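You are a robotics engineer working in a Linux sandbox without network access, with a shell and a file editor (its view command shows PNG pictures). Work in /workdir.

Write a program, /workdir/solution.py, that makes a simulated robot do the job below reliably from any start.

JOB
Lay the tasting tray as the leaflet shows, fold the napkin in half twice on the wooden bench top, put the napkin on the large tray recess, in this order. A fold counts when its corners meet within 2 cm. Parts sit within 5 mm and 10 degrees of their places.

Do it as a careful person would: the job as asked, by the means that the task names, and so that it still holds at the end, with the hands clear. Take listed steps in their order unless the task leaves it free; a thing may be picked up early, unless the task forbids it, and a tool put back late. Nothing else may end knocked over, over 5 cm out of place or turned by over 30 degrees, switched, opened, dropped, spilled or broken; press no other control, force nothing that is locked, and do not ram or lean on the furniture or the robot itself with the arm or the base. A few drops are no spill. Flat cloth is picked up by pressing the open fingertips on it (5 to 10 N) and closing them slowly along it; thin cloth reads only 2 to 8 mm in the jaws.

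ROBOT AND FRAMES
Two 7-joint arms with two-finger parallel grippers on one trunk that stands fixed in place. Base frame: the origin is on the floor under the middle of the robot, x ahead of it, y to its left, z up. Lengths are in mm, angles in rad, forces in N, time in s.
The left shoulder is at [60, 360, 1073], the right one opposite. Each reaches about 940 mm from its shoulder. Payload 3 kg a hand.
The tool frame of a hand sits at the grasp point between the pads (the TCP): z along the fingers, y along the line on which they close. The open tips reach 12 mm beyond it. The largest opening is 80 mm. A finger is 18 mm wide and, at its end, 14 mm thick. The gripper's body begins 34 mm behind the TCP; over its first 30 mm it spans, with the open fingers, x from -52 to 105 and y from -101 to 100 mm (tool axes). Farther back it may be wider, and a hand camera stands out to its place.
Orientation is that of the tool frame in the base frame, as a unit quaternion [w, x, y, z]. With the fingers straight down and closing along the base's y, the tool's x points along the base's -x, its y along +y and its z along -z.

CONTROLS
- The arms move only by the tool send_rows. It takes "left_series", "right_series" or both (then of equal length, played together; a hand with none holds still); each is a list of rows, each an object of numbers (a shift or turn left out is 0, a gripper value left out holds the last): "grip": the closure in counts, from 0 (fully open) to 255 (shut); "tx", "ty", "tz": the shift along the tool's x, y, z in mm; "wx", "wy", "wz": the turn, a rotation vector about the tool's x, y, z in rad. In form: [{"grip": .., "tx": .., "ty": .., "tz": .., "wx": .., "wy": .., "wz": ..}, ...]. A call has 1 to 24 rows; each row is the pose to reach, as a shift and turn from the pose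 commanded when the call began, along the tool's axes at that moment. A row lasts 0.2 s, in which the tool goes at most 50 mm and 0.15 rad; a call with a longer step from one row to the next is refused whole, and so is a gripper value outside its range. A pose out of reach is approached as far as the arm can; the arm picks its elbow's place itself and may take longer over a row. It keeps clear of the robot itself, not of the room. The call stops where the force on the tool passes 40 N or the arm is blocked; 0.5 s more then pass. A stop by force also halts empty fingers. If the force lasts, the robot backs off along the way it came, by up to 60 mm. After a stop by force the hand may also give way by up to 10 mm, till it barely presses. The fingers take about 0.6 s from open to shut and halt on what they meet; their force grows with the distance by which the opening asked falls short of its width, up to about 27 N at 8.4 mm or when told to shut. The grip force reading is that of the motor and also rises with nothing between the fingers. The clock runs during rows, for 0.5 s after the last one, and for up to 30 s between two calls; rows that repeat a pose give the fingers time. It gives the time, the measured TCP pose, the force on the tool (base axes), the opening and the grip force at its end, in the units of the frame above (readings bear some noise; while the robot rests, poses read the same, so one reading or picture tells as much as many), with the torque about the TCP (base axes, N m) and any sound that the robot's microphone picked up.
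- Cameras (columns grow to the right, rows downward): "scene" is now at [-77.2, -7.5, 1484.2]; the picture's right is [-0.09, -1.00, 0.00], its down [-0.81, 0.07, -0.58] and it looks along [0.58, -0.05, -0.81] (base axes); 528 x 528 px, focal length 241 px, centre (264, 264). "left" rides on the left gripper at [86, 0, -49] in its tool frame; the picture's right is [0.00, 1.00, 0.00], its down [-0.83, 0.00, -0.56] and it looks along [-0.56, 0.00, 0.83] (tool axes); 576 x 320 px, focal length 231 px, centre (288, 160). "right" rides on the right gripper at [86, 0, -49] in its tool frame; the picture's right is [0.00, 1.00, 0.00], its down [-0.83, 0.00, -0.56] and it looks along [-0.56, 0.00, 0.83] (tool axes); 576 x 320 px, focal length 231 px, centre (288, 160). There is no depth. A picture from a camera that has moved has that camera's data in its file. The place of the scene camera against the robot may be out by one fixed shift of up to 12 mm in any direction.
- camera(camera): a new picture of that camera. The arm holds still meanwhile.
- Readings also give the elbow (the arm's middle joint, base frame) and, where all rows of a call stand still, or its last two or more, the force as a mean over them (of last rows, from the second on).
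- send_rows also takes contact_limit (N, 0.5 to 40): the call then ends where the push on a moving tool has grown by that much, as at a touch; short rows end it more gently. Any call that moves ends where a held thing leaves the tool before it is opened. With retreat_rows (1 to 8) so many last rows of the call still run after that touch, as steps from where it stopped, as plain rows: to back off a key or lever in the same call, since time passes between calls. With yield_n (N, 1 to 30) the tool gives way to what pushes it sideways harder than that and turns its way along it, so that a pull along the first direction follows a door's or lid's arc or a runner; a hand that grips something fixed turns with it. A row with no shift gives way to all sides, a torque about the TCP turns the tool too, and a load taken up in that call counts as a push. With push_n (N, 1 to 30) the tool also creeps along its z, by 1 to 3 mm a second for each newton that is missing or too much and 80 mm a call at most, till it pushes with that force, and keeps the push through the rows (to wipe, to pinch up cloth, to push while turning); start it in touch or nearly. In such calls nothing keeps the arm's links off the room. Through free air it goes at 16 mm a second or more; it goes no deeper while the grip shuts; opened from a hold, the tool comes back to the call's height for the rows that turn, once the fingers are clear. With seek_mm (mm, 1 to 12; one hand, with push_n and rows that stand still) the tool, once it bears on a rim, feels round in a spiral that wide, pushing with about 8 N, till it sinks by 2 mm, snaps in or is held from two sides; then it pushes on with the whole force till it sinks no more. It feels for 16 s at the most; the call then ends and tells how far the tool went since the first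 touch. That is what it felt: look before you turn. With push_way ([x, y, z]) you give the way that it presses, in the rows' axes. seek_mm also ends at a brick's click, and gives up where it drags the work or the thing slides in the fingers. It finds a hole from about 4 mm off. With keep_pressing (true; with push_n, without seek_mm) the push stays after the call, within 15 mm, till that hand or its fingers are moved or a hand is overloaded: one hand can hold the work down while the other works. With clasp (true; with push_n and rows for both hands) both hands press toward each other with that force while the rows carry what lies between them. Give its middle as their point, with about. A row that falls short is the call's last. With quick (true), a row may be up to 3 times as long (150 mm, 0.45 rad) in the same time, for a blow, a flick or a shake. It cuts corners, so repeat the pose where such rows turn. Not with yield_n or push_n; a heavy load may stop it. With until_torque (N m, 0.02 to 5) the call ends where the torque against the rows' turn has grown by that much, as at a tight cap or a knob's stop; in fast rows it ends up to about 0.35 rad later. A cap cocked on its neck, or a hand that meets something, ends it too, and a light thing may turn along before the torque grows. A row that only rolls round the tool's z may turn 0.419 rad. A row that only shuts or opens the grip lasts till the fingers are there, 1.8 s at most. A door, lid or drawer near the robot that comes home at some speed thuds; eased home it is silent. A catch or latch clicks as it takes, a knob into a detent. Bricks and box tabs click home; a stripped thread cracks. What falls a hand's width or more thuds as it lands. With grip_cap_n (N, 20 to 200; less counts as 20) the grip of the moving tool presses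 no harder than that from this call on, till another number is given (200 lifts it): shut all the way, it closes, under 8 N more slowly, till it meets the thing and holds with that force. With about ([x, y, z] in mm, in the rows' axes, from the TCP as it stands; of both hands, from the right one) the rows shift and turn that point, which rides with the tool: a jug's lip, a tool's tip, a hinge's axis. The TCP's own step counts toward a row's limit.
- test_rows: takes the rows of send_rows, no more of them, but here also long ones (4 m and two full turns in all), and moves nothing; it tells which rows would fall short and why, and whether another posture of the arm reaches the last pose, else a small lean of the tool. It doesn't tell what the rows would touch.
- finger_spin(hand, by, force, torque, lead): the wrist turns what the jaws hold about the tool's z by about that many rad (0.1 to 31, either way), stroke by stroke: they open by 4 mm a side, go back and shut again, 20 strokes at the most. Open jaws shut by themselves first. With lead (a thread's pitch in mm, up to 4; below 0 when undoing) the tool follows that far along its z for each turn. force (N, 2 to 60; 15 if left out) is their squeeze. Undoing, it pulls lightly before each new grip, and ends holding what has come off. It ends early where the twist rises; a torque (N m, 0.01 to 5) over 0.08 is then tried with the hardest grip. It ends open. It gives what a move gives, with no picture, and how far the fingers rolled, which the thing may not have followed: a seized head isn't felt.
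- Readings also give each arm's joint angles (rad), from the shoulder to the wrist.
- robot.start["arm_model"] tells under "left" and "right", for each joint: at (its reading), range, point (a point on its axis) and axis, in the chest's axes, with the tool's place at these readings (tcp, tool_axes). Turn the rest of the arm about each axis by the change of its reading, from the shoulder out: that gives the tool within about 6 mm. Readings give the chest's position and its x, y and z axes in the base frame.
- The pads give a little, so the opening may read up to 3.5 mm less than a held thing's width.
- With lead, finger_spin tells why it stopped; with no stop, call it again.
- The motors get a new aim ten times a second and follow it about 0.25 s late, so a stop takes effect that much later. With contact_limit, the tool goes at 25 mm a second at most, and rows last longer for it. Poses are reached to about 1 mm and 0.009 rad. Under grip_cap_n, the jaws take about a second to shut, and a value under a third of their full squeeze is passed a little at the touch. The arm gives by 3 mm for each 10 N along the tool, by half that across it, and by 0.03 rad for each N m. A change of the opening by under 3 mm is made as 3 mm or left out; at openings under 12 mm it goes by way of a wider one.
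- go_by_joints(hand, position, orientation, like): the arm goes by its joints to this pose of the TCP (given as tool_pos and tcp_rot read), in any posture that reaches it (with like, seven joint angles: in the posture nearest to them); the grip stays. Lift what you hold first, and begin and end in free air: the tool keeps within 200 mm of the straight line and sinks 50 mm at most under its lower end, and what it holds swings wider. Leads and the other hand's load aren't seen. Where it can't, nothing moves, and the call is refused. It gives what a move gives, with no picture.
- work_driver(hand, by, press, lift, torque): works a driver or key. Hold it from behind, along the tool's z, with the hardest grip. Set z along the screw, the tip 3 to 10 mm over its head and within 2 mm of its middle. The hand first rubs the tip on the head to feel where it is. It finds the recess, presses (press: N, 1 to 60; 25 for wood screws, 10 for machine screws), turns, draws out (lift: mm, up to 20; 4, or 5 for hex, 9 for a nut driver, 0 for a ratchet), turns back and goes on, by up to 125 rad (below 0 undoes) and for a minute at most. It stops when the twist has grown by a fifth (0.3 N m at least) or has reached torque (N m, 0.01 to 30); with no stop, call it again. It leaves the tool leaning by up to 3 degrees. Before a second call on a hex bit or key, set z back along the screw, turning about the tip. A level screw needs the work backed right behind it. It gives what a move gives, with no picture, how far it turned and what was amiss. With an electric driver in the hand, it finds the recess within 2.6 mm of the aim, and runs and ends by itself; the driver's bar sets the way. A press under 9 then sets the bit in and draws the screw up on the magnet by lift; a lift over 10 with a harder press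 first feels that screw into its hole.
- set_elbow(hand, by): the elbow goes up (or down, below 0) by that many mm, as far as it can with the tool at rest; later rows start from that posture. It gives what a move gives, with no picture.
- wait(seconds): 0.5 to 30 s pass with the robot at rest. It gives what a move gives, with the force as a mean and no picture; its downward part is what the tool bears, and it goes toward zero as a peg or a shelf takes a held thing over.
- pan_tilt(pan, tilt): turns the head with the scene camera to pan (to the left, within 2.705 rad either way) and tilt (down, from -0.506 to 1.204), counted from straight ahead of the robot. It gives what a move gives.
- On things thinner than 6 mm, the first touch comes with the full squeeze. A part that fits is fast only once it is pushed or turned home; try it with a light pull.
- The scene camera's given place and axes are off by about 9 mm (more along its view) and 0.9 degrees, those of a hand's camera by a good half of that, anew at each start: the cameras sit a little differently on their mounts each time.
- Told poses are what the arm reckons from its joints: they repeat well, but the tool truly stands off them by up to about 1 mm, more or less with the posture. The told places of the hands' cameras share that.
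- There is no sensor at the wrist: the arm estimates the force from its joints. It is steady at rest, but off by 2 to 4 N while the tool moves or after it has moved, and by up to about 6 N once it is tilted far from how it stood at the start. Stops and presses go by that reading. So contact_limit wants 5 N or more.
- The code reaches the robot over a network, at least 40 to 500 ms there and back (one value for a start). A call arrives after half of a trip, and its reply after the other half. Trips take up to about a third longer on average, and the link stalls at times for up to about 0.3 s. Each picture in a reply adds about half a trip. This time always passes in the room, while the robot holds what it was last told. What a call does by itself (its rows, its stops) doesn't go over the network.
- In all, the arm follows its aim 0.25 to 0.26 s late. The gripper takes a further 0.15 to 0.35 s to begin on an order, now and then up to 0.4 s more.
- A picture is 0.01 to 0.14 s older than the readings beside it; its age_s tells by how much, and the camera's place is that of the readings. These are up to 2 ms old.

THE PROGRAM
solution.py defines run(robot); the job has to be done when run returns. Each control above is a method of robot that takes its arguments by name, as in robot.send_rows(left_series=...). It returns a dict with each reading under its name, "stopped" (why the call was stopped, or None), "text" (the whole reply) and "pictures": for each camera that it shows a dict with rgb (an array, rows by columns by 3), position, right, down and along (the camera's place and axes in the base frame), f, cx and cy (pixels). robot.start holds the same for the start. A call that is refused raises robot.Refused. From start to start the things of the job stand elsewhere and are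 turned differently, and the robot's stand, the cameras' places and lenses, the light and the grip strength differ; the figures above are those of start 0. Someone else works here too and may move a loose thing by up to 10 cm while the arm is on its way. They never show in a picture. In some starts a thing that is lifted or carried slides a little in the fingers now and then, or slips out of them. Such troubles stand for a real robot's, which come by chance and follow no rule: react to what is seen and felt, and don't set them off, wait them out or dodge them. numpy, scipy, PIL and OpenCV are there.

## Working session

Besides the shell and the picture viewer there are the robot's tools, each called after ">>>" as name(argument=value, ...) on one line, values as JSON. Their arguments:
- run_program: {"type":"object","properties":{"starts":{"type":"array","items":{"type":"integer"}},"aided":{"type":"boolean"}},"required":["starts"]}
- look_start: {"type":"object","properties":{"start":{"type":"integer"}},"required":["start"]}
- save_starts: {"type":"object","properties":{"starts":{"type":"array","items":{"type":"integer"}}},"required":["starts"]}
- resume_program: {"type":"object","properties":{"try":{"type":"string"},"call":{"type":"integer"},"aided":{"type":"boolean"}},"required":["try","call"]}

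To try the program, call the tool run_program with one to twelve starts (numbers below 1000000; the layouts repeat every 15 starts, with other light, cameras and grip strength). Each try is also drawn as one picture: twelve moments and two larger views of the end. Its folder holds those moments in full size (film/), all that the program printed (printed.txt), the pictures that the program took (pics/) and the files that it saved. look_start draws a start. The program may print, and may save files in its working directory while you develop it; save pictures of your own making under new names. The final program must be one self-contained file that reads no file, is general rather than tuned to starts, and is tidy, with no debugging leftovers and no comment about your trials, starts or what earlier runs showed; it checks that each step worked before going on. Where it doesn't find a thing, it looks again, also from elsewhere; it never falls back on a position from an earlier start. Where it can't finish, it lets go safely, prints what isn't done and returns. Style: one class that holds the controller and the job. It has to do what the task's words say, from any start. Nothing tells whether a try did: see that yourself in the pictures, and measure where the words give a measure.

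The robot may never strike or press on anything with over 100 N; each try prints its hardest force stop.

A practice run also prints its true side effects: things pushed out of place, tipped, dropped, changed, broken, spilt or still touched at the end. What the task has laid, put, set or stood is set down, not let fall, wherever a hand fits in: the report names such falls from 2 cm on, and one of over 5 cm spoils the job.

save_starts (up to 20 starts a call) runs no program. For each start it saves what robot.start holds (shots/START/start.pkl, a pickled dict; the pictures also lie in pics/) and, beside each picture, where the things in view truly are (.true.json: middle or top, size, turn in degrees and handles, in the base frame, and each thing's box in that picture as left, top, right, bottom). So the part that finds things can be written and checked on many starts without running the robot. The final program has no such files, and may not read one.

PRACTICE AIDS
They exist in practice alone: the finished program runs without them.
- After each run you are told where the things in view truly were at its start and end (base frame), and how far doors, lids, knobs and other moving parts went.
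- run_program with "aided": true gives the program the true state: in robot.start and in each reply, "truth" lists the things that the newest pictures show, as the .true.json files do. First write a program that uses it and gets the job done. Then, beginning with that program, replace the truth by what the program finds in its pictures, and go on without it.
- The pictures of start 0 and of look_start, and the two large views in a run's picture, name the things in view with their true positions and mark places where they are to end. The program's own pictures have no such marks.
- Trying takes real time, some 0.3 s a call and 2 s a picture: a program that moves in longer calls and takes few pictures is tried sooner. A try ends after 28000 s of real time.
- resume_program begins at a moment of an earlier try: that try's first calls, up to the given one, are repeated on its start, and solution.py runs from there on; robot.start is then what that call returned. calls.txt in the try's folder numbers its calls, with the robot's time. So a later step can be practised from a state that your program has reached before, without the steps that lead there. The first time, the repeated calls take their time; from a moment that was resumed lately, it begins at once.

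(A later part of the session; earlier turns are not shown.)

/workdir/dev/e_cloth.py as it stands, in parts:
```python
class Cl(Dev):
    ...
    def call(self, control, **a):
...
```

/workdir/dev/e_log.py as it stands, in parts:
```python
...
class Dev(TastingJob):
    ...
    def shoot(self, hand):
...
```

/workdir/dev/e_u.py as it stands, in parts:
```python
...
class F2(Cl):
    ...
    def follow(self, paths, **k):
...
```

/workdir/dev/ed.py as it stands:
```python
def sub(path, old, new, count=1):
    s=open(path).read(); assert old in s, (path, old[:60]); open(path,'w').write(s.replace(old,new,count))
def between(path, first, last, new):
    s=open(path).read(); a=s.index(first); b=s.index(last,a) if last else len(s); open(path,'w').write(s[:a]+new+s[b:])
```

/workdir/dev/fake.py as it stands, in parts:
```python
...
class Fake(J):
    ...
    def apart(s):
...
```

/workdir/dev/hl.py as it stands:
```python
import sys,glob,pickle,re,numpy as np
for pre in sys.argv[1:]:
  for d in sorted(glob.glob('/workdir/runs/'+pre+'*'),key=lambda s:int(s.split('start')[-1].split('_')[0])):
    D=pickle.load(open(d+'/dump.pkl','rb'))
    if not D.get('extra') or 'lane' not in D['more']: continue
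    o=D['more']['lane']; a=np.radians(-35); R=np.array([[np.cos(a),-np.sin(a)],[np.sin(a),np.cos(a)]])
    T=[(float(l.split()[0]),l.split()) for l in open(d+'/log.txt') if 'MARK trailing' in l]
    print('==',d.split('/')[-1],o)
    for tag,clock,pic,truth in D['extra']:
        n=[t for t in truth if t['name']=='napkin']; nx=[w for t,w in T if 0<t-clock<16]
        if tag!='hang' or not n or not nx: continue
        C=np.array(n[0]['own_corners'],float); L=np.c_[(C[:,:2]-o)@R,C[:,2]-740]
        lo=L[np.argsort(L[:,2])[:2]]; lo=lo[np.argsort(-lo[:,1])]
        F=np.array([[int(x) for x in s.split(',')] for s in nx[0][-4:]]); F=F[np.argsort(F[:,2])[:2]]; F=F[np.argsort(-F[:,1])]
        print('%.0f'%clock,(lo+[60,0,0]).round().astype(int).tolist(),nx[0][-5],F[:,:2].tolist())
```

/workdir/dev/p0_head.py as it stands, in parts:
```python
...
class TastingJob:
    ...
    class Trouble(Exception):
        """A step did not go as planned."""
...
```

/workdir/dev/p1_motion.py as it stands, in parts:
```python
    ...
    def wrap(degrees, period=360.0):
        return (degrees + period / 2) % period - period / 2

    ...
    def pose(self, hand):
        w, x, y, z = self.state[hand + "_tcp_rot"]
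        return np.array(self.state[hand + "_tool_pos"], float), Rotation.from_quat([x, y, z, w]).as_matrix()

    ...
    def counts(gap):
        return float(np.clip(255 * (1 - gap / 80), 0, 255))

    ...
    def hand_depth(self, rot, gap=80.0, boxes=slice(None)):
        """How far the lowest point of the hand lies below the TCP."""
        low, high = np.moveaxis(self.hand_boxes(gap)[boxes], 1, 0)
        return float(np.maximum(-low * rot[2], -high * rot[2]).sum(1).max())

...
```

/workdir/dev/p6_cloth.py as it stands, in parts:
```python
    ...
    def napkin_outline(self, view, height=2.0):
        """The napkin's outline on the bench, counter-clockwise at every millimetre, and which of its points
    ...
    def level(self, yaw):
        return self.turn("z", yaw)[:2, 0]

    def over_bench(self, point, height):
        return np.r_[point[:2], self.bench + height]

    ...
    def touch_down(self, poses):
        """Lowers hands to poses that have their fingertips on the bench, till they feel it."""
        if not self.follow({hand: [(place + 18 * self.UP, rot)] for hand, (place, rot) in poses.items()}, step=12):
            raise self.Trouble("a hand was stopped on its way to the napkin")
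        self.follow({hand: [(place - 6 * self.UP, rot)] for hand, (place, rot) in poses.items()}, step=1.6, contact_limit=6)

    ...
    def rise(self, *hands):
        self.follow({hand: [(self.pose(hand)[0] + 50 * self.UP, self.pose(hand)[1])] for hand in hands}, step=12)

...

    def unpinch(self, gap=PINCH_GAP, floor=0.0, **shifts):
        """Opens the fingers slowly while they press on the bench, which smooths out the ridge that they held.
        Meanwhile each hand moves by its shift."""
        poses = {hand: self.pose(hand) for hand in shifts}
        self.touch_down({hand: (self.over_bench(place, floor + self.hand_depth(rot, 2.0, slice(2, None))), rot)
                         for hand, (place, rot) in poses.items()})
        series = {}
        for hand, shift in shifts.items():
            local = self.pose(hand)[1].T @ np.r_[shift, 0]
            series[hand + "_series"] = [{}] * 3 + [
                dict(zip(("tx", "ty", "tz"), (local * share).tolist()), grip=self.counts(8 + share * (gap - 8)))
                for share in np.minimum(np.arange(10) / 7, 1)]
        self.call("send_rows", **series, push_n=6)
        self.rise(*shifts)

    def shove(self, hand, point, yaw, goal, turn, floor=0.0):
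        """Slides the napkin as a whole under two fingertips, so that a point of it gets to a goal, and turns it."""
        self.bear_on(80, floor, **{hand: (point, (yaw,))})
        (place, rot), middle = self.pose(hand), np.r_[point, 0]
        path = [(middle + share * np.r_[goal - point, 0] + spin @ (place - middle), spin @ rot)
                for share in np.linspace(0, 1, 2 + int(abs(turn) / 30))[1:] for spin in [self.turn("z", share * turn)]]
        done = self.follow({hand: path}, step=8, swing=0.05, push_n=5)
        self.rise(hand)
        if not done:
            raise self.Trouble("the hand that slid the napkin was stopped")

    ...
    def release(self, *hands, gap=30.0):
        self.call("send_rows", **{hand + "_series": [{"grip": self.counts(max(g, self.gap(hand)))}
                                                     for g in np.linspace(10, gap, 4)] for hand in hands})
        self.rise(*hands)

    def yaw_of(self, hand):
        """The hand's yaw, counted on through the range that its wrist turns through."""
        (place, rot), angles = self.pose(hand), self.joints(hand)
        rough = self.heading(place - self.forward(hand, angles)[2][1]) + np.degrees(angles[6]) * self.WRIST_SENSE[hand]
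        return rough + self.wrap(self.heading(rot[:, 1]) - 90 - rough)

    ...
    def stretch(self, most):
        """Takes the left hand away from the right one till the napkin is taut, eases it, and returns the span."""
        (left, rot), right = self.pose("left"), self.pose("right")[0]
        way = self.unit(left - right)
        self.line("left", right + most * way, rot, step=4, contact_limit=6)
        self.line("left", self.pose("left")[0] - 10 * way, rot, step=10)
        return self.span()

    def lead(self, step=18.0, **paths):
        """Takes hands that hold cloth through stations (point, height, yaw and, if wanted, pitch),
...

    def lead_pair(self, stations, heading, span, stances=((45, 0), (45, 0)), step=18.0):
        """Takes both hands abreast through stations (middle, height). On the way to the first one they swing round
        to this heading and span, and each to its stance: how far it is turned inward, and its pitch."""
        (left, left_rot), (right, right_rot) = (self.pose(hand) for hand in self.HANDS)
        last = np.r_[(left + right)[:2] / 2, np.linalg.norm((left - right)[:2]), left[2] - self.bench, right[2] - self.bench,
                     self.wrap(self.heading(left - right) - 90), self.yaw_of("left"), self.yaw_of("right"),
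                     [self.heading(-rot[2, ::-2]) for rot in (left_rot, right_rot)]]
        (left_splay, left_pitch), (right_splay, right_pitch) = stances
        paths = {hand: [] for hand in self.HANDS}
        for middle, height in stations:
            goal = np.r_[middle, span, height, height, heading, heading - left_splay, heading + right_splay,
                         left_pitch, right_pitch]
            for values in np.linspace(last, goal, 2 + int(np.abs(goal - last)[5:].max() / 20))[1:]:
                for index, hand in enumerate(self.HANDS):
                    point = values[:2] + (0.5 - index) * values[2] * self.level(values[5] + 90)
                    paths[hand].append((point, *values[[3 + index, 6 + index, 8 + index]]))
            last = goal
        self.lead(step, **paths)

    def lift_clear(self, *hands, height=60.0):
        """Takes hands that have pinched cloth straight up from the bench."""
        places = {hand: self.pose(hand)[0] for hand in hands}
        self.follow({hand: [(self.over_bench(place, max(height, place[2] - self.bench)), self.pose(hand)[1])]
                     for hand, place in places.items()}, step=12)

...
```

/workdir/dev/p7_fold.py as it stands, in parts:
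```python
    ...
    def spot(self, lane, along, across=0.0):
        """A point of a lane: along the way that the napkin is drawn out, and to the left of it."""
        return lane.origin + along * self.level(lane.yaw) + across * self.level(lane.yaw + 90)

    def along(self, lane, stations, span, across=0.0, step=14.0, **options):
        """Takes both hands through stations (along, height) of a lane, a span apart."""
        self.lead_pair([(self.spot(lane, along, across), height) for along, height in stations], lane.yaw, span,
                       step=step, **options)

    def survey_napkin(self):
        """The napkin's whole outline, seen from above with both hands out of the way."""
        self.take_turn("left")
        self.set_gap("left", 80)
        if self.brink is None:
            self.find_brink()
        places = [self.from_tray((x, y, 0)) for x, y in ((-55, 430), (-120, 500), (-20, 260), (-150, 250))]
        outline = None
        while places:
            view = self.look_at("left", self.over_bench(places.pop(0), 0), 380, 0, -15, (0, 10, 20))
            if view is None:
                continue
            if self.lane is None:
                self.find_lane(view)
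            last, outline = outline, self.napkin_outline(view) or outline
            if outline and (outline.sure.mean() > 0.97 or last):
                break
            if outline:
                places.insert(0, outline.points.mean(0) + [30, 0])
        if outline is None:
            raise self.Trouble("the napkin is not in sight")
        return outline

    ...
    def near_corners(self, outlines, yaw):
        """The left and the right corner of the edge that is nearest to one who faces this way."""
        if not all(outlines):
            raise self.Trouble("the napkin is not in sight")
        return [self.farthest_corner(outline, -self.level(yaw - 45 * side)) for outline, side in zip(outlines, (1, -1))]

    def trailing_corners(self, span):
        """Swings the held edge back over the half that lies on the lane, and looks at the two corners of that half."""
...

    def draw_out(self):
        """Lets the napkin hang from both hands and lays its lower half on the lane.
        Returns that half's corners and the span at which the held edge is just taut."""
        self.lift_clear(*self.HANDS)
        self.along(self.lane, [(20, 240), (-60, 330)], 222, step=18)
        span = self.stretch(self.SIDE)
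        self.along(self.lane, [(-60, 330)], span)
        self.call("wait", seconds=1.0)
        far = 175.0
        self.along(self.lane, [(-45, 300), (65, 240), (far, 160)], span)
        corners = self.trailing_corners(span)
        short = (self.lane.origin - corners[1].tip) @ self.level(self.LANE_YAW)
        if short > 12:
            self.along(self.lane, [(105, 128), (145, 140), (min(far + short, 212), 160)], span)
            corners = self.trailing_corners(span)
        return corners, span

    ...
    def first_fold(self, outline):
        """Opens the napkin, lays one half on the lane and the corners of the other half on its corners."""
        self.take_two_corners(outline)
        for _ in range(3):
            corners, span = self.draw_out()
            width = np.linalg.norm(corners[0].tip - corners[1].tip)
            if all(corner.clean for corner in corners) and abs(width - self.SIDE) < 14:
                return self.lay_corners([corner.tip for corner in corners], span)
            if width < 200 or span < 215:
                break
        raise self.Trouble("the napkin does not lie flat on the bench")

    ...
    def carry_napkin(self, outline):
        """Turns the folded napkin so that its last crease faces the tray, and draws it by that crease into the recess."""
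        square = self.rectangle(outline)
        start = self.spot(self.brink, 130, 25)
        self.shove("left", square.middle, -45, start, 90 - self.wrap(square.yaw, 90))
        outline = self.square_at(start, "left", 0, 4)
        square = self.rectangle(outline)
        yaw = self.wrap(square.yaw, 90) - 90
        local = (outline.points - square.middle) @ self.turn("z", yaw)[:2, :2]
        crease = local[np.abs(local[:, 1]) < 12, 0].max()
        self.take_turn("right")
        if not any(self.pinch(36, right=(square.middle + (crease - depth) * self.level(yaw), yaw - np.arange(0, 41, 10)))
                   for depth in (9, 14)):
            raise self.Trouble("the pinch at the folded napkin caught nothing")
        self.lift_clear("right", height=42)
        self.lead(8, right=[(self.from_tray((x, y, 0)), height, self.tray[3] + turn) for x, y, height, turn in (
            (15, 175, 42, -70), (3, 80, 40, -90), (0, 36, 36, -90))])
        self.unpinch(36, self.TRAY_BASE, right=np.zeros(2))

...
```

View /tmp/a.png

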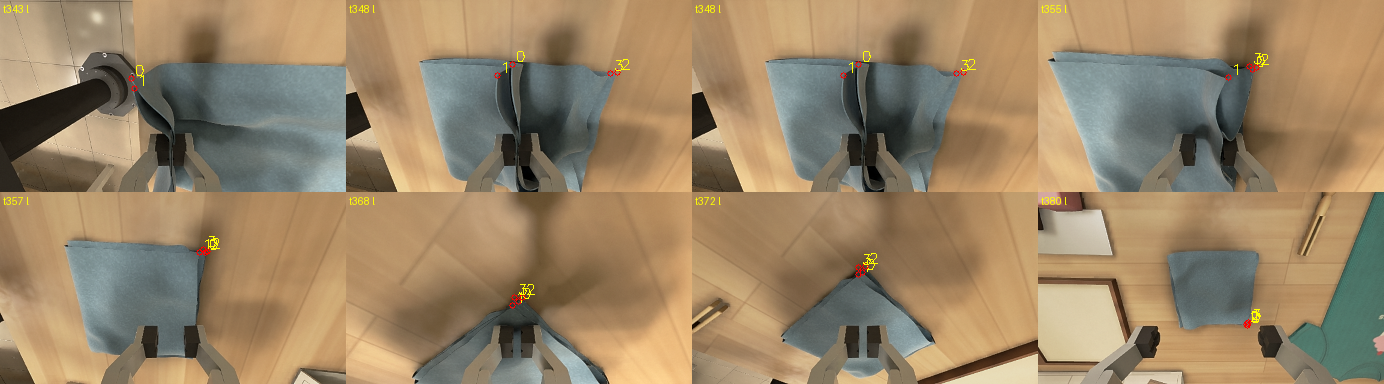

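```bash
cd /workdir/dev; cat e_v.py; cat p0_head.py p1_motion.py
```

```text
class Var(Cl):
    KINDS = 'ABCDEF'
    SWEEPS = (((0, 28, 55), (26, 55, 30), (70, 73, 0), (167, 58, -15), (215, 40, -10)),
              ((0, 18, 50), (18, 28, 15), (45, 32, -20), (90, 38, -35), (170, 48, -25), (215, 40, -10)),
              ((0, 25, 50), (22, 50, 10), (60, 70, -40), (120, 80, -45), (185, 60, -25), (215, 40, -10)))
    n = 0; m = 0
    def report(self, tag, ids, before):
        self.snap('released'); self.shoot('left'); self.shoot('right'); C = self.own(); out = []
        for s, (t, b) in zip((1, -1), ids):
            d = self.lane_xy(C[t] - C[b]) * [1, s]; mv = self.lane_xy(C[b] - before[b]) * [1, s]
            out.append('%d %d z %d %d mv %d %d' % (*d, C[t][2] - 740, C[b][2] - 740, *mv))
        self.log('LAY', tag, ' | '.join(out))
    def lay_corners(self, tips, span, tag='first'):
        k = self.KINDS[self.n % len(self.KINDS)]; self.n += 1
        C = self.own().copy()
        tops = [int(np.argmin(np.linalg.norm(C - self.pose(h)[0], axis=1))) for h in self.HANDS]
        lows = [min((i for i in range(4) if i not in tops), key=lambda i: np.linalg.norm(C[i, :2] - t)) for t in tips]
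        ids = self.ids = list(zip(tops, lows))
        yaws = self.heading(tips[0] - tips[1]) - 90 + np.array([-45, 45])
        ends = [tip + self.PINCH_DEPTH * self.level(yaw) for tip, yaw in zip(tips, yaws)]
        spread = self.unit(ends[0] - ends[1]) * max(np.linalg.norm(ends[0] - ends[1]) - span - 8 * (k == 'B'), 0) / 2
        back = 18 * self.level(yaws.mean())
        starts = (ends[0] - spread, ends[1] + spread)
        self.lead(8, **{hand: [(start + back, 62, yaw), (start, 32, yaw)] for hand, start, yaw in zip(self.HANDS, starts, yaws)})
        tag = '%s %s s%.0f sp%.0f' % (k, tag, span, np.linalg.norm(spread))
        S = dict(left=spread, right=-spread)
        if k == 'A': self.unpinch(**S)
        if k == 'D': self.unpinch(26, **S)
        if k == 'F': self.unpinch(**{h: 0 * s for h, s in S.items()})
        if k in 'BC':
            P = {h: self.pose(h) for h in self.HANDS}
            P = {h: (self.over_bench(p, 4 + self.hand_depth(R, 2.0, slice(2, None))), R) for h, (p, R) in P.items()}
            self.follow({h: [P[h]] for h in P}, step=4)
            self.follow({h: [(P[h][0] + np.r_[S[h], 0] * t * (k == 'C'), P[h][1], 8 + t * 32) for t in np.minimum(np.arange(10) / 7, 1)] for h in P})
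            self.rise(*self.HANDS)
            self.report(tag, ids, C); tag = k.lower() + tag[1:]
            self.call('send_rows', **{h + '_series': [{'grip': self.counts(14)}] for h in P})
            self.touch_down({h: (p + np.r_[S[h] * 0.5 * (k == 'C'), -4], R) for h, (p, R) in P.items()})
            self.rise(*self.HANDS)
        if k == 'E':
            poses = {hand: self.pose(hand) for hand in S}
            self.touch_down({hand: (self.over_bench(place, self.hand_depth(rot, 2.0, slice(2, None))), rot) for hand, (place, rot) in poses.items()})
            for hand, other in (self.HANDS, self.HANDS[::-1]):
                local = self.pose(hand)[1].T @ np.r_[S[hand], 0]
                rows = [{}] * 2 + [dict(zip(("tx", "ty", "tz"), (local * share).tolist()), grip=self.counts(8 + share * 36)) for share in np.minimum(np.arange(10) / 7, 1)]
                self.call('send_rows', **{hand + '_series': rows, other + '_series': [{}] * len(rows)}, push_n=6)
            self.rise(*self.HANDS)
        self.report(tag, ids, C)
    def touch_down(self, poses): TastingJob.touch_down(self, poses)
    def first_fold(self, outline):
        super().first_fold(outline)
        for rep in range(4):
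            C = self.own(); depth = (18, 12)[(self.n // 6 + rep) % 2]
            yaw0 = self.heading(C[self.ids[0][1]] - C[self.ids[1][1]]) - 90
            aims = {h: (C[t, :2] + depth * self.level(yaw0 - 45 * s), (yaw0 - 45 * s,)) for h, s, (t, b) in zip(self.HANDS, (1, -1), self.ids)}
            if not self.pinch(**aims) or max(self.gap(h) for h in self.HANDS) > 2.7:
                self.log('REPINCH bad', depth)
                hs = [h for h in self.HANDS if self.has_cloth(h)]
                if hs: self.unpinch(**{h: np.zeros(2) for h in hs})
                self.snap('x'); continue
            self.lift_clear(*self.HANDS)
            self.along(self.lane, [(60, 90), (145, 135)], 235)
            span = self.stretch(self.SIDE)
            corners = self.trailing_corners(span); C = self.own()
            self.PINCH_DEPTH = depth
            self.lay_corners([C[b, :2] for t, b in self.ids], span, 'd%d' % depth)
            self.PINCH_DEPTH = 18.0
    def is_folded(self, o, long):
        ok = super().is_folded(o, long); r = self.rectangle(o)
        return ok or (long > 200 and r.long < 345 and r.short < 190 and r.fill > 0.8)
    def second_fold(self, outline):
        v = self.m % 3; self.m += 1; self.SWEEP = self.SWEEPS[v]; self.log('SWEEP', v)
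        super().second_fold(outline)

def run(robot):
    j = Var(robot)
    try:
        for view in j.calibrate():
            j.note_parts(view)
        for slot in j.CAKES + ("card",):
            if slot not in j.loose: j.search_for(slot)
        for slot in j.CAKES + ("card",):
            if j.to_tray(j.loose[slot].place)[1] > 225: j.lay(slot)
        j.log('LAID'); j.n = int(j.state['clock']); j.m = int(j.state['clock'] * 7)
        folds = 0
        while j.state['clock'] < 1150 or folds == 1:
            try:
                outline = j.survey_napkin()
                if folds == 2: j.is_folded(outline, 152); j.square_at(outline.points.mean(0), 'left', 0, 4); outline = j.survey_napkin()
                if folds == 1 and j.is_folded(outline, j.SIDE):
                    folds = 0; j.second_fold(outline); folds = 2
                else:
                    folds = 0; j.first_fold(outline); folds = 1
            except j.Trouble as trouble:
                j.note(trouble); j.put_napkin_down()
        if folds == 2: outline = j.survey_napkin(); j.is_folded(outline, 152); j.square_at(outline.points.mean(0), 'left', 0, 4)
    except Exception:
        j.log(traceback.format_exc())
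    j.dump()
"""Lays the tasting tray, spreads and folds the napkin, and puts it in the large recess.

Lengths are in mm and angles in degrees, in the robot's base frame unless said otherwise.
"""
import itertools
from types import SimpleNamespace as Record

import cv2
import numpy as np
from scipy import ndimage
from scipy.optimize import least_squares
from scipy.spatial import cKDTree
from scipy.spatial.transform import Rotation


class TastingJob:
    """The controller of both arms, what the cameras find, and the steps of the job."""

    class Trouble(Exception):
        """A step did not go as planned."""

    HANDS = ("left", "right")
    UP = np.array([0.0, 0.0, 1.0])
    CAMERA_IN_TOOL = np.array([86.0, 0.0, -49.0])
    TIP = 12.0
    WRIST_SENSE = {"left": 1, "right": -1}
    EASY_POSTURE = np.array([0.0, 0.2, 0.0, 1.9, 0.0, 1.1, 0.0])

    def __init__(self, robot):
        self.robot = robot
        self.state = robot.start
        self.model = robot.start["arm_model"]
        self.mount = {hand: np.zeros(6) for hand in self.HANDS}
        self.wood = {}
        self.tray = None
        self.loose = {}
        self.laid = {}
        self.lane = None
        self.brink = None

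    # ------------------------------------------------------------------ geometry

    @staticmethod
    def turn(axis, degrees):
        """The rotation matrix about an axis, given as a letter or a vector."""
        axis = np.eye(3)["xyz".index(axis)] if isinstance(axis, str) else np.asarray(axis, float)
        return cv2.Rodrigues(axis / np.linalg.norm(axis) * np.radians(degrees))[0]

    @classmethod
    def facing(cls, yaw=0.0, pitch=0.0, roll=0.0):
        """A tool orientation. At zero the fingers point down and the camera is on the robot's side;
        pitch swings the fingers away from the camera, roll swings them along the closing line."""
        return cls.turn("z", yaw) @ cls.turn("y", -pitch) @ cls.turn("x", roll) @ np.diag([-1.0, 1.0, -1.0])

    @staticmethod
    def unit(vector):
        vector = np.asarray(vector, float)
        return vector / np.maximum(np.linalg.norm(vector, axis=-1, keepdims=True), 1e-9)

    @staticmethod
    def wrap(degrees, period=360.0):
        return (degrees + period / 2) % period - period / 2

    @staticmethod
    def heading(vector):
        return float(np.degrees(np.arctan2(vector[1], vector[0])))

    # ------------------------------------------------------------------ kinematics

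    def forward(self, hand, angles):
        """The tool's pose at these joint angles, and a point and the axis of each joint."""
        arm = self.model[hand]
        rot, shift = np.eye(3), np.array(self.state["chest position"], float)
        points, axes = np.zeros((7, 3)), np.zeros((7, 3))
        for i in range(7):
            point, axis = np.array(arm["point"][i]), np.array(arm["axis"][i])
            points[i], axes[i] = rot @ point + shift, rot @ axis
            rot = rot @ cv2.Rodrigues(axis * (angles[i] - arm["at"][i]))[0]
            shift = points[i] - rot @ point
        return rot @ np.array(arm["tcp"]) + shift, rot @ np.array(arm["tool_axes"]).T, points, axes

    def posture(self, hand, place, rot, seed=None):
        """Joint angles with the elbow up that reach a pose well inside the limits, or None."""
        low, high = np.array(self.model[hand]["range"]).T + np.array([[0.1], [-0.1]])
        low[3] = 0.62
        if seed is None:
            starts = [np.r_[self.EASY_POSTURE[:6], wrist] for wrist in np.linspace(low[6], high[6], 7)[1::2]]
            starts.sort(key=lambda q: -np.trace(self.forward(hand, q)[1].T @ rot))
        else:
            starts = [np.array(seed, float)]
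        pull = np.array([0.0, 0.0, 1.0, 0.0, 0.5, 0.0, 0.0])
        for angles in starts[:2]:
            for step in range(60):
                here, frame, points, axes = self.forward(hand, angles)
                error = np.r_[(place - here) / 300, cv2.Rodrigues(rot @ frame.T)[0].ravel()]
                if step > 12 and np.linalg.norm(error) < 0.002:
                    return angles
                jacobian = np.r_[np.cross(axes, here - points).T / 300, axes.T]
                stuck = ((angles <= low) | (angles >= high)) & ((jacobian.T @ error > 0) == (angles >= high))
                jacobian[:, stuck] = 0
                inverse = jacobian.T @ np.linalg.inv(jacobian @ jacobian.T + 0.002 * np.eye(6))
                change = inverse @ error
                if step < 12:
                    change -= 0.3 * (np.eye(7) - inverse @ jacobian) @ (pull * angles)
                angles = np.clip(angles + change * min(1.0, 0.5 / (np.abs(change).max() + 1e-9)), low, high)
        return None

    # ------------------------------------------------------------------ moving

    def pose(self, hand):
        w, x, y, z = self.state[hand + "_tcp_rot"]
        return np.array(self.state[hand + "_tool_pos"], float), Rotation.from_quat([x, y, z, w]).as_matrix()

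    def gap(self, hand):
        return float(self.state[hand + "_finger_gap"])

    def joints(self, hand):
        return np.array(self.state[hand + "_joint angles"], float)

    def call(self, control, **arguments):
        """Runs a control, keeps its readings and tells whether it ran to its end."""
        self.state = getattr(self.robot, control)(**arguments)
        return not self.state["stopped"]

    @staticmethod
    def counts(gap):
        return float(np.clip(255 * (1 - gap / 80), 0, 255))

    def elbow_drift(self, hand):
        """Along straight moves the elbow drifts to the side, where it may meet the trunk."""
        angles = self.joints(hand)
        return abs(angles[2] * np.sin(angles[1]))

    def follow(self, paths, step=38.0, swing=0.12, **options):
        """Takes one or both hands through lists of poses, in step with each other, and tells whether they
        got to the end. A pose is (place, orientation) or (place, orientation, finger gap)."""
        trail = {hand: [] for hand in paths}
        last = {hand: self.pose(hand) for hand in paths}
        for poses in zip(*paths.values()):
            legs = {hand: (np.asarray(pose[0], float) - last[hand][0],
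                           Rotation.from_matrix(last[hand][1].T @ pose[1]).as_rotvec())
                    for hand, pose in zip(paths, poses)}
            count = 1 + int(max(max(np.linalg.norm(d) / step, np.linalg.norm(w) / swing) for d, w in legs.values()))
            for hand, pose in zip(paths, poses):
                (place, rot), (shift, spin) = last[hand], legs[hand]
                trail[hand] += [(place + shift * t, rot @ cv2.Rodrigues(spin * t)[0], *pose[2:])
                                for t in np.arange(1, count + 1) / count]
                last[hand] = (np.asarray(pose[0], float), pose[1])
        total = len(next(iter(trail.values())))
        for batch in np.array_split(np.arange(total), -(-total // 22)):
            series = {}
            for hand in paths:
                if not options and self.elbow_drift(hand) > 0.35:
                    self.call("set_elbow", hand=hand, by=150)
                place, rot = self.pose(hand)
                rows = []
                for index in batch:
                    there, frame, *gap = trail[hand][index]
                    values = np.r_[rot.T @ (there - place), Rotation.from_matrix(rot.T @ frame).as_rotvec()]
                    rows.append(dict(zip(("tx", "ty", "tz", "wx", "wy", "wz"), values.tolist())))
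                    if gap:
                        rows[-1]["grip"] = self.counts(gap[0])
                series[hand + "_series"] = rows
            if not self.call("send_rows", **series, **options):
                return False
            for hand in paths:
                (place, rot), (there, frame, *_) = self.pose(hand), trail[hand][batch[-1]]
                if np.linalg.norm(there - place) > 10 or Rotation.from_matrix(rot.T @ frame).magnitude() > 0.1:
                    return False
        return True

    def line(self, hand, place, rot=None, **options):
        """A straight move; tells whether it ran to its end."""
        return self.follow({hand: [(place, self.pose(hand)[1] if rot is None else rot)]}, **options)

    def settle(self, hand, place, rot, within=0.5):
        """Takes out what is left of the error after a move."""
        for _ in range(3):
            here, frame = self.pose(hand)
            if np.linalg.norm(place - here) < within and Rotation.from_matrix(frame.T @ rot).magnitude() < 0.007:
                return
            self.line(hand, place, rot, step=10)

    def set_gap(self, hand, gap, rows=1, **options):
        gaps = np.linspace(self.gap(hand), gap, rows + 1)[1:]
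        return self.call("send_rows", **{hand + "_series": [{"grip": self.counts(g)} for g in gaps]}, **options)

    def jump(self, hand, place, rot, seed=None):
        """A move by the joints through free air, into the posture with the elbow up."""
        place = np.asarray(place, float)
        angles = self.posture(hand, place, rot, seed)
        if angles is None:
            return False
        x, y, z, w = Rotation.from_matrix(rot).as_quat().tolist()
        try:
            return self.call("go_by_joints", hand=hand, position=place.tolist(), orientation=[w, x, y, z],
                             like=angles.tolist())
        except self.robot.Refused:
            return False

    def hand_boxes(self, gap):
        """The fingers, body and camera as boxes (low corner, high corner) in the tool's frame."""
        boxes = [((-52, -101, -140), (45, 101, -34)), ((0, -32, -140), (106, 32, -34))]
        for top, end, thick in ((-6, self.TIP, 14), (-12, -6, 18), (-18, -12, 22), (-34, -18, 30)):
            boxes += [((-10, gap / 2, top), (10, gap / 2 + thick, end)), ((-10, -gap / 2 - thick, top), (10, -gap / 2, end))]
        return np.array(boxes, float)

    def hand_depth(self, rot, gap=80.0, boxes=slice(None)):
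        """How far the lowest point of the hand lies below the TCP."""
        low, high = np.moveaxis(self.hand_boxes(gap)[boxes], 1, 0)
        return float(np.maximum(-low * rot[2], -high * rot[2]).sum(1).max())

    def clearance(self, place, rot, gap, points):
        """The least distance from the hand to any of the points; below zero where one is inside it."""
        if len(points) == 0:
            return np.inf
        low, high = np.moveaxis(self.hand_boxes(gap), 1, 0)
        local = ((points - place) @ rot)[:, None]
        outside = np.maximum(low - local, local - high)
        return float((np.linalg.norm(np.maximum(outside, 0), axis=-1) + np.minimum(outside.max(-1), 0)).min())

    def crowds(self, hand, place, rot):
        """Whether a hand at this pose would come too close to the other one."""
        there, frame = self.pose("right" if hand == "left" else "left")
        points = np.array([point for low, high in self.hand_boxes(80)[:3]
                           for point in itertools.product(*np.linspace(low, high, 5).T)])
        return self.clearance(place, rot, 80, there + points @ frame.T) < 15

    def travel(self, hand, place, rot):
        """Takes an empty hand to a pose, passing above all that stands on the bench."""
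        place = np.asarray(place, float)
        if self.posture(hand, place, rot) is None or self.crowds(hand, place, rot):
            return False
        here, frame = self.pose(hand)
        ceiling = (self.bench if self.tray is not None else place[2] - 300) + 85
        floor = ceiling + max(self.hand_depth(rot), self.hand_depth(frame))
        spin = self.posture(hand, place, rot, self.joints(hand))
        near = (spin is not None and np.linalg.norm(place - here) < 250 and self.elbow_drift(hand) < 0.3
                and np.abs(spin - self.joints(hand)).max() < 1.2)
        floor += 0 if near else 35
        above = [np.r_[point[:2], max(point[2], floor)] for point in (here, place)]
        if near:
            return self.follow({hand: [(above[0], frame), (above[1], rot), (place, rot)]})
        if here[2] < floor - 1:
            self.line(hand, above[0], frame)
        if not self.jump(hand, above[1], rot):
            return False
        return above[1][2] < place[2] + 1 or self.line(hand, place, rot)

    def park(self, hand):
        """Takes a hand out of the other one's way."""
        home = np.array([430.0, 450.0 if hand == "left" else -450.0, 1030.0])
        if np.linalg.norm(self.pose(hand)[0] - home) > 20 and not self.travel(hand, home, self.facing()):
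            self.follow({hand: [(np.r_[self.pose(hand)[0][:2], home[2]], self.pose(hand)[1]), (home, self.facing())]})

    def take_turn(self, hand):
        self.park("right" if hand == "left" else "left")
```

```bash
cd /workdir/dev; cat p2_vision.py; cat nl.sh; cat rs.py; for s in 1 2 3 13; do grep -E "lane|trailing|laid" ../runs/042_start$s/log.txt | cut -c1-170 | head -6; done
```

```text
    # ------------------------------------------------------------------ pictures

    def as_view(self, hand, picture, tool, gap):
        """A hand camera's picture with all that is needed to measure in it."""
        rgb = np.asarray(picture["rgb"], np.float32)[..., :3]
        view = Record(hand=hand, rgb=rgb, smooth=cv2.GaussianBlur(rgb, (0, 0), 0.7), tool=tool, gap=gap,
                      place=np.array(picture["position"], float), f=float(picture["f"]),
                      axes=Rotation.from_matrix(np.array([picture[k] for k in ("right", "down", "along")]).T).as_matrix(),
                      centre=np.array([picture["cx"], picture["cy"]], float) - 0.5)
        view.clear = self.clear_of_fingers(view)
        return view

    def shoot(self, hand):
        picture = self.robot.camera(camera=hand)["pictures"][hand]
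        return self.as_view(hand, picture, self.pose(hand), self.gap(hand))

    def camera_pose(self, view, mount=None):
        """Where the camera truly is: its told pose corrected by the measured error of its mount."""
        mount = self.mount[view.hand] if mount is None else mount
        return view.place + view.axes @ mount[:3], view.axes @ cv2.Rodrigues(np.radians(mount[3:]))[0]

    def project(self, view, points, mount=None):
        place, axes = self.camera_pose(view, mount)
        local = (np.asarray(points, float) - place) @ axes
        return view.centre + view.f * local[..., :2] / np.maximum(local[..., 2:], 1.0)

    def rays(self, view, pixels):
        place, axes = self.camera_pose(view)
        flat = (np.asarray(pixels, float) - view.centre) / view.f
        return place, self.unit(np.concatenate([flat, np.ones_like(flat[..., :1])], -1) @ axes.T)

    def on_level(self, view, pixels, height):
        """The points at this height that the pixels show."""
        place, ways = self.rays(view, pixels)
        return place + ways * (height - place[2]) / np.minimum(ways[..., 2:], -1e-3)

    @staticmethod
    def sample(image, pixels):
        """The image's values at fractional pixels; zero outside it."""
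        flat = np.asarray(pixels, np.float32).reshape(-1, 2)
        width = 1024
        padded = np.zeros((-(-len(flat) // width) * width, 2), np.float32)
        padded[:len(flat)] = np.clip(flat, -1e4, 1e4)
        values = cv2.remap(image.astype(np.float32, copy=False), padded.reshape(-1, width, 2), None, cv2.INTER_LINEAR)
        return values.reshape(len(padded), -1)[:len(flat)].reshape(np.shape(pixels)[:-1] + image.shape[2:])

    def clear_of_fingers(self, view):
        """A mask of the pixels that the hand's own fingers do not cover."""
        mask = np.ones(view.rgb.shape[:2], np.uint8)
        place, rot = view.tool
        slack = 1.5 if self.mount[view.hand].any() else 9.0
        for side in (-1, 1):
            corners = [(x * (half + slack), side * (view.gap / 2 + y), z)
                       for z, half, inner, outer in ((self.TIP + slack, 9, 0, 14), (-10, 9, 0, 17), (-34, 11, 0, 28))
                       for x in (-1, 1) for y in (inner - slack, outer + slack)]
            pixels = self.project(view, place + np.array(corners) @ rot.T)
            cv2.fillConvexPoly(mask, cv2.convexHull(np.round(pixels).astype(np.int32)), 0)
        mask[:2], mask[-2:], mask[:, :2], mask[:, -2:] = 0, 0, 0, 0
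        return mask.astype(np.float32)

    def look_at(self, hand, target, distance, yaw=0.0, pitch=0.0, nearby=(0,)):
        """A picture of a point from a distance, from the first of the nearby pitches within reach, or None."""
        for extra in nearby:
            rot = self.facing(yaw, pitch + extra)
            place = np.asarray(target, float) - rot @ (self.CAMERA_IN_TOOL + distance * np.array([-0.56, 0.0, 0.83]))
            if self.travel(hand, place, rot):
                return self.shoot(hand)
        return None

    @staticmethod
    def grid(low, high, cell, height):
        """Level points in rows along x and columns along y."""
        xs, ys = np.arange(low[0], high[0], cell), np.arange(low[1], high[1], cell)
        return np.stack(np.broadcast_arrays(xs[:, None], ys[None, :], height), -1).astype(float)

    def edge_offsets(self, view, pixels, normals, reach, image, sign):
        """How far along each normal the image has its steepest step, and how steep that is.
        sign 1 wants it brighter along the normal, -1 darker and 0 takes any change of colour."""
        steps = np.arange(-reach - 1, reach + 1.25, 0.5)
        along = np.array([-1.0, 0.0, 1.0])[:, None, None, None] * normals[:, None, ::-1] * [1, -1]
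        line = pixels[:, None] + steps[:, None] * normals[:, None]
        profile = self.sample(image, line + along).mean(0)
        slope = profile[:, 2:] - profile[:, :-2]
        slope = sign * slope if sign else np.linalg.norm(slope, axis=-1)
        best = np.argmax(slope * (1 - 0.3 * (steps[1:-1] / (reach + 1)) ** 2), 1)
        inner = np.clip(best, 1, slope.shape[1] - 2)
        before, peak, after = (slope[np.arange(len(best)), inner + k] for k in (-1, 0, 1))
        shift = np.clip(0.5 * (before - after) / np.minimum(before - 2 * peak + after, -1e-6), -1, 1)
        seen = (self.sample(view.clear, line).min(1) > 0.99) & (best == inner)
        return steps[1:-1][inner] + 0.5 * shift, np.where(seen, peak, 0.0)

    def image_normals(self, view, points, tangents, outward):
        """The pixels of points on edges, and the edges' normals in the picture, on the outward side."""
        pixels = self.project(view, points)
        normals = self.unit(self.project(view, points + tangents) - pixels)[:, ::-1] * [1, -1]
        side = np.sum(normals * (self.project(view, points + outward) - pixels), 1)
        return pixels, normals * np.where(side < 0, -1, 1)[:, None]

# nl.sh RUNPREFIX [regex]: the napkin part of the logs, short
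for d in $(ls -d /workdir/runs/$1* | sort -V); do echo "== $(basename $d)"; if grep -q LAID $d/log.txt; then sed -n '/LAID/,$p' $d/log.txt; else grep -q inspect $d/log.txt && tail -2 $d/log.txt || cat $d/log.txt; fi | grep -E "${2:-pinch |hangs|NOTE|MARK|Trouble|Error|SHORT|STOP}" | grep -v "shot.*pinch" | grep -v "^  *raise" | sed 's/, /,/g; s/  */ /g; s/\[ /[/g; s/array//g' | cut -c1-${3:-120}; done
import sys,glob,re
# rs.py RUNPREFIX: one line for each attempt to take two corners
for d in sorted(glob.glob('/workdir/runs/'+sys.argv[1]+'*'),key=lambda s:int(s.split('start')[-1].split('_')[0])):
    print('==',d.split('/')[-1]); line=None
    for l in open(d+'/log.txt'):
        w=l.split()
        if 'STEP take_two' in l: line=[w[0]]; continue
        if line is None or len(w)<2: continue
        if w[1]=='pinch': line.append('P('+' '.join(x for x in w[5:] if x!='gap').rstrip(';')+')')
        elif w[1]=='hangs': line.append('H'+re.findall(r'-?\d+',l.split('hangs')[1])[2])
        elif w[1]=='caught': line.append('C('+' '.join(w[4:])+')')
        elif w[1]=='stretch': line.append('S'+w[4])
        elif w[1]=='corner' and len([x for x in line if x[0]=='K'])<1: line.append('K(%s %s %s)'%(re.search(r'open (\d+)',l).group(1),w[-2][0],w[-1]))
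        elif 'trailing' in l: print(' '.join(line),l.split()[-5]); line=None
        elif 'NOTE' in l: print(' '.join(line),'!'+' '.join(w[2:7])); line=None
126 lane [708.9 277. ] [550.  183.5] 0.3
266 MARK trailing [[30, 203], [-4, -100]] TT 48,-133,77 -7,-99,3 31,203,4 54,139,95
326 MARK trailing [[51, 75], [49, -57]] FF 38,-131,80 24,-146,67 25,144,70 28,141,69
965 MARK trailing [[-25, 132], [19, -155]] TT 62,-142,109 64,122,96 -27,140,10 21,-159,1
988 MARK trailing [[-30, 130], [20, -157]] TT 62,-146,110 64,125,96 -30,137,11 24,-164,1
209 lane [706.3 246.9] [548.3 147.3] -0.0
355 MARK trailing [[-1, 108], [93, -109]] TT 54,-135,98 82,-83,6 0,110,10 57,131,102
379 MARK trailing [[1, 124], [69, -142]] TT 53,-131,97 68,-141,1 0,127,10 57,129,102
404 MARK trailing [[1, 98], [40, -54]] TT 54,-135,96 106,-66,3 0,100,10 57,133,103
581 MARK trailing [[-2, 135], [53, -113]] TF 48,-146,108 60,134,100 -3,136,1 100,-94,7
606 MARK trailing [[-12, 118], [71, -134]] TF 53,-149,104 60,135,100 -14,119,1 107,-135,2
221 lane [743.3 216.8] [550.2 131.2] -0.0
355 MARK trailing [[33, 128], [64, -167]] TT 51,139,98 37,-137,104 64,-170,1 41,130,13
412 MARK trailing [[119, 94], [74, -142]] FT 56,147,94 59,-144,104 65,-139,86 65,152,79
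685 MARK trailing [[30, 173], [40, -132]] TT 39,-138,2 30,173,1 49,155,89 56,-149,85
730 MARK trailing [[67, 20], [72, -29]] FF 23,-151,62 29,143,63 29,143,74 31,-143,81
806 MARK trailing [[120, 91], [66, -59]] TF 22,-13,1 79,122,98 59,142,102 57,-146,81
165 lane [719.6 205.5] [550.5 101.6] 0.3
299 MARK trailing [[25, 175], [0, -126]] TT 52,141,99 52,-142,82 1,-127,5 29,174,1
355 MARK trailing [[-2, 85], [69, -102]] TF 52,148,101 61,-140,107 54,-147,92 -1,83,1
530 MARK trailing [[-7, 148], [18, -153]] TT -6,148,3 58,128,100 70,-119,119 19,-154,1
581 MARK trailing [[114, 149], [13, -24]] FT 42,147,94 58,138,101 60,-137,110 7,-21,1
926 MARK trailing [[91, 83], [-14, 230]] TF 54,-132,107 80,132,69 96,8,1 55,136,94
```

```bash
cd /workdir/dev; cp p6_cloth.py old7_p6.txt; cp p7_fold.py old7_p7.txt; cat > /tmp/ed1.py <<'EOF'
import sys; sys.path.insert(0,'/workdir/dev')
from ed import *
between('p6_cloth.py', '    def lead_pair(', '    def lift_clear(', '''    def lead_pair(self, stations, heading, span, stances=((45, 0), (45, 0)), step=18.0):
        """Takes both hands abreast through stations: their middle, and one height for both or one for each. On the way
        to the first one they swing round to this heading and span, and each to its stance: how far it is turned inward,
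        and its pitch."""
        (left, left_rot), (right, right_rot) = (self.pose(hand) for hand in self.HANDS)
        last = np.r_[(left + right)[:2] / 2, np.linalg.norm((left - right)[:2]), left[2] - self.bench, right[2] - self.bench,
                     self.wrap(self.heading(left - right) - 90), self.yaw_of("left"), self.yaw_of("right"),
                     [self.heading(-rot[2, ::-2]) for rot in (left_rot, right_rot)]]
        (left_splay, left_pitch), (right_splay, right_pitch) = stances
        paths = {hand: [] for hand in self.HANDS}
        for middle, *heights in stations:
            goal = np.r_[middle, np.sqrt(span ** 2 - np.ptp(heights) ** 2), heights[0], heights[-1],
                         heading, heading - left_splay, heading + right_splay, left_pitch, right_pitch]
            for values in np.linspace(last, goal, 2 + int(np.abs(goal - last)[5:].max() / 20))[1:]:
                for index, hand in enumerate(self.HANDS):
                    point = values[:2] + (0.5 - index) * values[2] * self.level(values[5] + 90)
                    paths[hand].append((point, *values[[3 + index, 6 + index, 8 + index]]))
            last = goal
        self.lead(step, **paths)

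''')
between('p6_cloth.py', '    def unpinch(', '    def shove(', '''    def unpinch(self, hand, gap, floor):
        """Opens the fingers slowly while they press on what is below, which smooths out the ridge that they held."""
        place, rot = self.pose(hand)
        self.touch_down({hand: (self.over_bench(place, floor + self.hand_depth(rot, 2.0, slice(2, None))), rot)})
        rows = [{}] * 3 + [{"grip": self.counts(g)} for g in np.linspace(8, gap, 8)] + [{}] * 2
        self.call("send_rows", **{hand + "_series": rows}, push_n=6)
        self.rise(hand)

''')
sub('p7_fold.py', 'self.unpinch(36, self.TRAY_BASE, right=np.zeros(2))', 'self.unpinch("right", 36, self.TRAY_BASE)')
between('p7_fold.py', '    def along(', '    def survey_napkin(', '''    def along(self, lane, stations, span, across=0.0, step=14.0, **options):
        """Takes both hands through stations (along, height) of a lane, a span apart."""
        self.lead_pair([(self.spot(lane, along, across), *heights) for along, *heights in stations], lane.yaw, span,
                       step=step, **options)

''')
between('p7_fold.py', '    def draw_out(', '    def first_fold(', '''    def comb_corner(self, span):
        """Draws the hanging napkin's right corner up over the bench's front edge. That corner tends to be curled,
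        and would get under the cloth if it were simply set down."""
        start = self.spot(self.lane, -60)
        right = self.spot(self.lane, -60, -span / 2)
        outside = start - ((right - self.brink.origin) @ self.level(self.brink.yaw) + 75) * self.level(self.brink.yaw)
        inward = 25 * self.level(self.LANE_YAW + 90)
        self.lead_pair([(outside, 360, 340), (outside - inward, 345, 185), (start - inward, 335, 185)], self.LANE_YAW, span, step=14)

    def draw_out(self, comb=True):
        """Lets the napkin hang from both hands and lays its lower half on the lane.
        Returns that half's corners and the span at which the held edge is just taut."""
        self.lift_clear(*self.HANDS)
        self.along(self.lane, [(20, 240), (-60, 330)], 222, step=18)
        span = self.stretch(self.SIDE)
        self.along(self.lane, [(-60, 330)], span)
        self.call("wait", seconds=1.0)
        if span < 215:
            raise self.Trouble("the napkin is not held by two corners")
        far = 175.0
        if comb:
            self.comb_corner(span)
            self.along(self.lane, [(-30, 300, 185), (65, 235, 185), (far, 160)], span)
        else:
            self.along(self.lane, [(-45, 300), (65, 240), (far, 160)], span)
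        corners = self.trailing_corners(span)
        short = (self.lane.origin - corners[1].tip) @ self.level(self.LANE_YAW)
        if short > 12:
            self.along(self.lane, [(105, 128), (145, 140), (min(far + short, 212), 160)], span)
            corners = self.trailing_corners(span)
        return corners, span

    def hover_corners(self, tips, span, back, height):
        """Takes the two held corners over these points, less a way back from them."""
        heading = self.heading(tips[0] - tips[1]) - 90
        middle = np.mean(tips, 0) + (self.PINCH_DEPTH * np.sqrt(0.5) + back) * self.level(heading)
        width = np.linalg.norm(tips[0] - tips[1]) - 2 * self.PINCH_DEPTH * np.sqrt(0.5)
        self.lead_pair([(middle, height)], heading, min(width, span + 8), step=7)

    def lay_corners(self, tips, span):
        """Lays the two held corners on the two lower ones, which may have moved since they were seen at these points,
        and pats them flat."""
        for back, height in ((28, 55), (14, 38)):
            self.hover_corners(tips, span, back, height)
            corners = self.near_corners([self.napkin_outline(self.shoot(hand)) for hand in self.HANDS],
                                        self.heading(tips[0] - tips[1]) - 90)
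            tips = [corner.tip if corner.clean and np.linalg.norm(corner.tip - tip) < 25 else tip
                    for corner, tip in zip(corners, tips)]
        self.hover_corners(tips, span, 0, 28)
        poses = {hand: (self.over_bench(place, self.hand_depth(rot, 2.0, slice(2, None))), rot)
                 for hand in self.HANDS for place, rot in [self.pose(hand)]}
        self.follow({hand: [(place + 4 * self.UP, rot)] for hand, (place, rot) in poses.items()}, step=4)
        self.release(*self.HANDS, gap=40)
        self.call("send_rows", **{hand + "_series": [{"grip": self.counts(14)}] for hand in self.HANDS})
        self.touch_down(poses)
        self.rise(*self.HANDS)

''')
sub('p7_fold.py', 'if width < 200 or span < 215:', 'if width < 200:')
EOF
python3 /tmp/ed1.py; grep -n "lead_pair\|self.along" p7_fold.py | head -20; grep -E "STEP|stretch|hung|pinch|NOTE|trailing" ../runs/042_start2/log.txt | cut -c1-150 | head -14; awk '$2>325 && $2<345' ../runs/042_start2/calls.txt | cut -c1-100; python3 hl.py 042 | head -50
```

```text
66:        self.lead_pair([(self.spot(lane, along, across), *heights) for along, *heights in stations], lane.yaw, span,
117:        self.along(self.brink, [(70, 340)], length - 60, 10, step=20, stances=((-yaw, 0), (80, 75)))
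118:        self.along(self.brink, [(60, 340)], length - 40, 10, stances=stances)
123:        self.along(self.brink, [(-55, 330), (-55, 130), (60, 110)], span, 20, step=18, stances=stances)
124:        self.lead_pair([(self.spot(self.brink, 265, 10), 110)], -8, span - 5, stances, step=14)
156:            self.along(self.lane, stations, span)
169:        self.lead_pair([(outside, 360, 340), (outside - inward, 345, 185), (start - inward, 335, 185)], self.LANE_YAW, span, step=14)
175:        self.along(self.lane, [(20, 240), (-60, 330)], 222, step=18)
177:        self.along(self.lane, [(-60, 330)], span)
184:            self.along(self.lane, [(-30, 300, 185), (65, 235, 185), (far, 160)], span)
186:            self.along(self.lane, [(-45, 300), (65, 240), (far, 160)], span)
190:            self.along(self.lane, [(105, 128), (145, 140), (min(far + short, 212), 160)], span)
199:        self.lead_pair([(middle, height)], heading, min(width, span + 8), step=7)
209 STEP take_two_corners
229 pinch l y25 p0 gap 7.8 c1@74;
241 hung ('l', 1.7, 'c2@84')
284 stretch 331 -> 389 of 421 [-1.5 -2.9]
286 hung ('l', 1.7, 'c2@74') ('r', 2.2, 'c0@17')
324 pinch l y-6 p0 gap 2.0 c3@13;
340 stretch 221 -> 245 of 304 [-1.8  0.2]
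344 hung ('l', 2.0, 'c3@12') ('r', 2.2, 'c0@17')
355 MARK trailing [[-1, 108], [93, -109]] TT 54,-135,98 82,-83,6 0,110,10 57,131,102
366 stretch 221 -> 242 of 304 [-0.9  0.1]
370 hung ('l', 1.8, 'c3@13') ('r', 2.2, 'c0@16')
379 MARK trailing [[1, 124], [69, -142]] TT 53,-131,97 68,-141,1 0,127,10 57,129,102
391 stretch 222 -> 247 of 304 [-2.2  0.3]
394 hung ('l', 1.8, 'c3@13') ('r', 2.2, 'c0@17')
150 327.1 s send_rows
151 330.5 s send_rows
152 331.9 s set_elbow
153 335.5 s send_rows
154 338.8 s send_rows
155 340.3 s send_rows
156 341.6 s send_rows
157 343.7 s wait
158 344.1 s camera
== 042_start1 [708.94735647 277.03899985]
256 [[-42, 148, 68], [22, -100, 23]] TT [[31, 203], [-7, -99]]
956 [[42, 140, 41], [13, -146, 56]] TT [[-27, 140], [21, -159]]
979 [[-23, 143, 34], [28, -157, 58]] TT [[-30, 137], [24, -164]]
== 042_start2 [706.27557641 246.91892934]
344 [[-14, 106, 33], [-6, -100, 87]] TT [[0, 110], [82, -83]]
370 [[-21, 123, 35], [8, -118, 71]] TT [[0, 127], [68, -141]]
394 [[-17, 96, 35], [25, -106, 89]] TT [[0, 100], [106, -66]]
572 [[46, 129, 33], [45, -146, 96]] TF [[-3, 136], [100, -94]]
597 [[-11, 125, 27], [40, -153, 100]] TF [[-14, 119], [107, -135]]
622 [[-11, 122, 26], [34, -156, 101]] TF [[-13, 116], [107, -140]]
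810 [[28, 132, 31], [20, -162, 87]] TF [[-8, 133], [87, -143]]
835 [[-7, 129, 29], [19, -158, 100]] TF [[-11, 125], [89, -146]]
860 [[-9, 128, 30], [16, -159, 101]] TF [[-13, 124], [89, -146]]
1047 [[4, 66, 77], [-56, -158, 129]] FT [[62, 68], [101, -203]]
1076 [[2, 61, 78], [-57, -168, 131]] FF [[64, 62], [99, -206]]
1102 [[1, 60, 76], [-59, -166, 132]] FF [[63, 64], [97, -209]]
== 042_start3 [743.30936829 216.84031046]
346 [[1, 117, 55], [-25, -146, 86]] TT [[41, 130], [64, -170]]
676 [[32, 165, 52], [27, -138, 60]] TT [[30, 173], [39, -138]]
1132 [[37, 137, 57], [62, -127, 92]] TF [[40, 158], [92, -109]]
1154 [[6, 136, 55], [68, -132, 89]] TT [[44, 155], [95, -120]]
1176 [[4, 132, 54], [92, -106, 89]] TF [[46, 155], [97, -118]]
== 042_start4 [719.65681993 216.19935585]
324 [[-12, 153, 41], [-9, -145, 60]] TT [[25, 178], [22, -134]]
617 [[20, 112, 36], [-5, -72, 124]] TT [[11, 112], [173, -99]]
789 [[20, 131, 29], [37, -164, 81]] TF [[-9, 127], [88, -124]]
812 [[-6, 123, 27], [48, -156, 90]] TF [[-10, 119], [82, -137]]
834 [[-9, 120, 27], [47, -153, 95]] TF [[-9, 115], [79, -142]]
1006 [[-20, 124, 30], [17, -20, 99]] TF [[-10, 119], [87, -40]]
1030 [[-28, 125, 32], [38, -46, 91]] TF [[-7, 123], [81, -46]]
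1054 [[-30, 124, 32], [39, -50, 91]] TF [[-8, 121], [80, -48]]
1231 [[-8, 139, 57], [10, -123, 116]] FT [[25, 143], [95, -117]]
1256 [[-16, 133, 56], [5, -124, 115]] FF [[22, 136], [97, -127]]
1280 [[-16, 130, 54], [2, -126, 115]] FF [[23, 135], [97, -130]]
== 042_start5 [721.83807604 162.31352393]
297 [[-30, 133, 47], [-34, -153, 78]] TT [[4, 155], [29, -151]]
503 [[15, 75, 165], [-9, 6, 119]] FF [[193, 69], [90, 20]]
768 [[-31, 132, 56], [19, -131, 63]] TT [[31, 180], [24, -124]]
== 042_start6 [707.236366   245.99688434]
616 [[13, 151, 29], [4, -149, 75]] TT [[-15, 152], [22, -153]]
== 042_start7 [704.02174669 280.85576585]
1079 [[23, 119, 53], [15, -179, 108]] TT [[47, 120], [98, -182]]
== 042_start8 [714.80803472 230.9229238 ]
582 [[-15, 151, 44], [-10, -134, 61]] TT [[22, 164], [34, -140]]
805 [[-18, 137, 29], [8, -139, 61]] TT [[-4, 145], [51, -145]]
== 042_start11 [705.52714236 248.59388768]
305 [[1, 134, 52], [-25, -148, 76]] TT [[28, 144], [47, -168]]
627 [[17, 118, 45], [36, 24, 109]] TF [[18, 116], [128, -74]]
788 [[19, 156, 60], [12, -129, 22]] TT [[25, 166], [-10, -132]]
```

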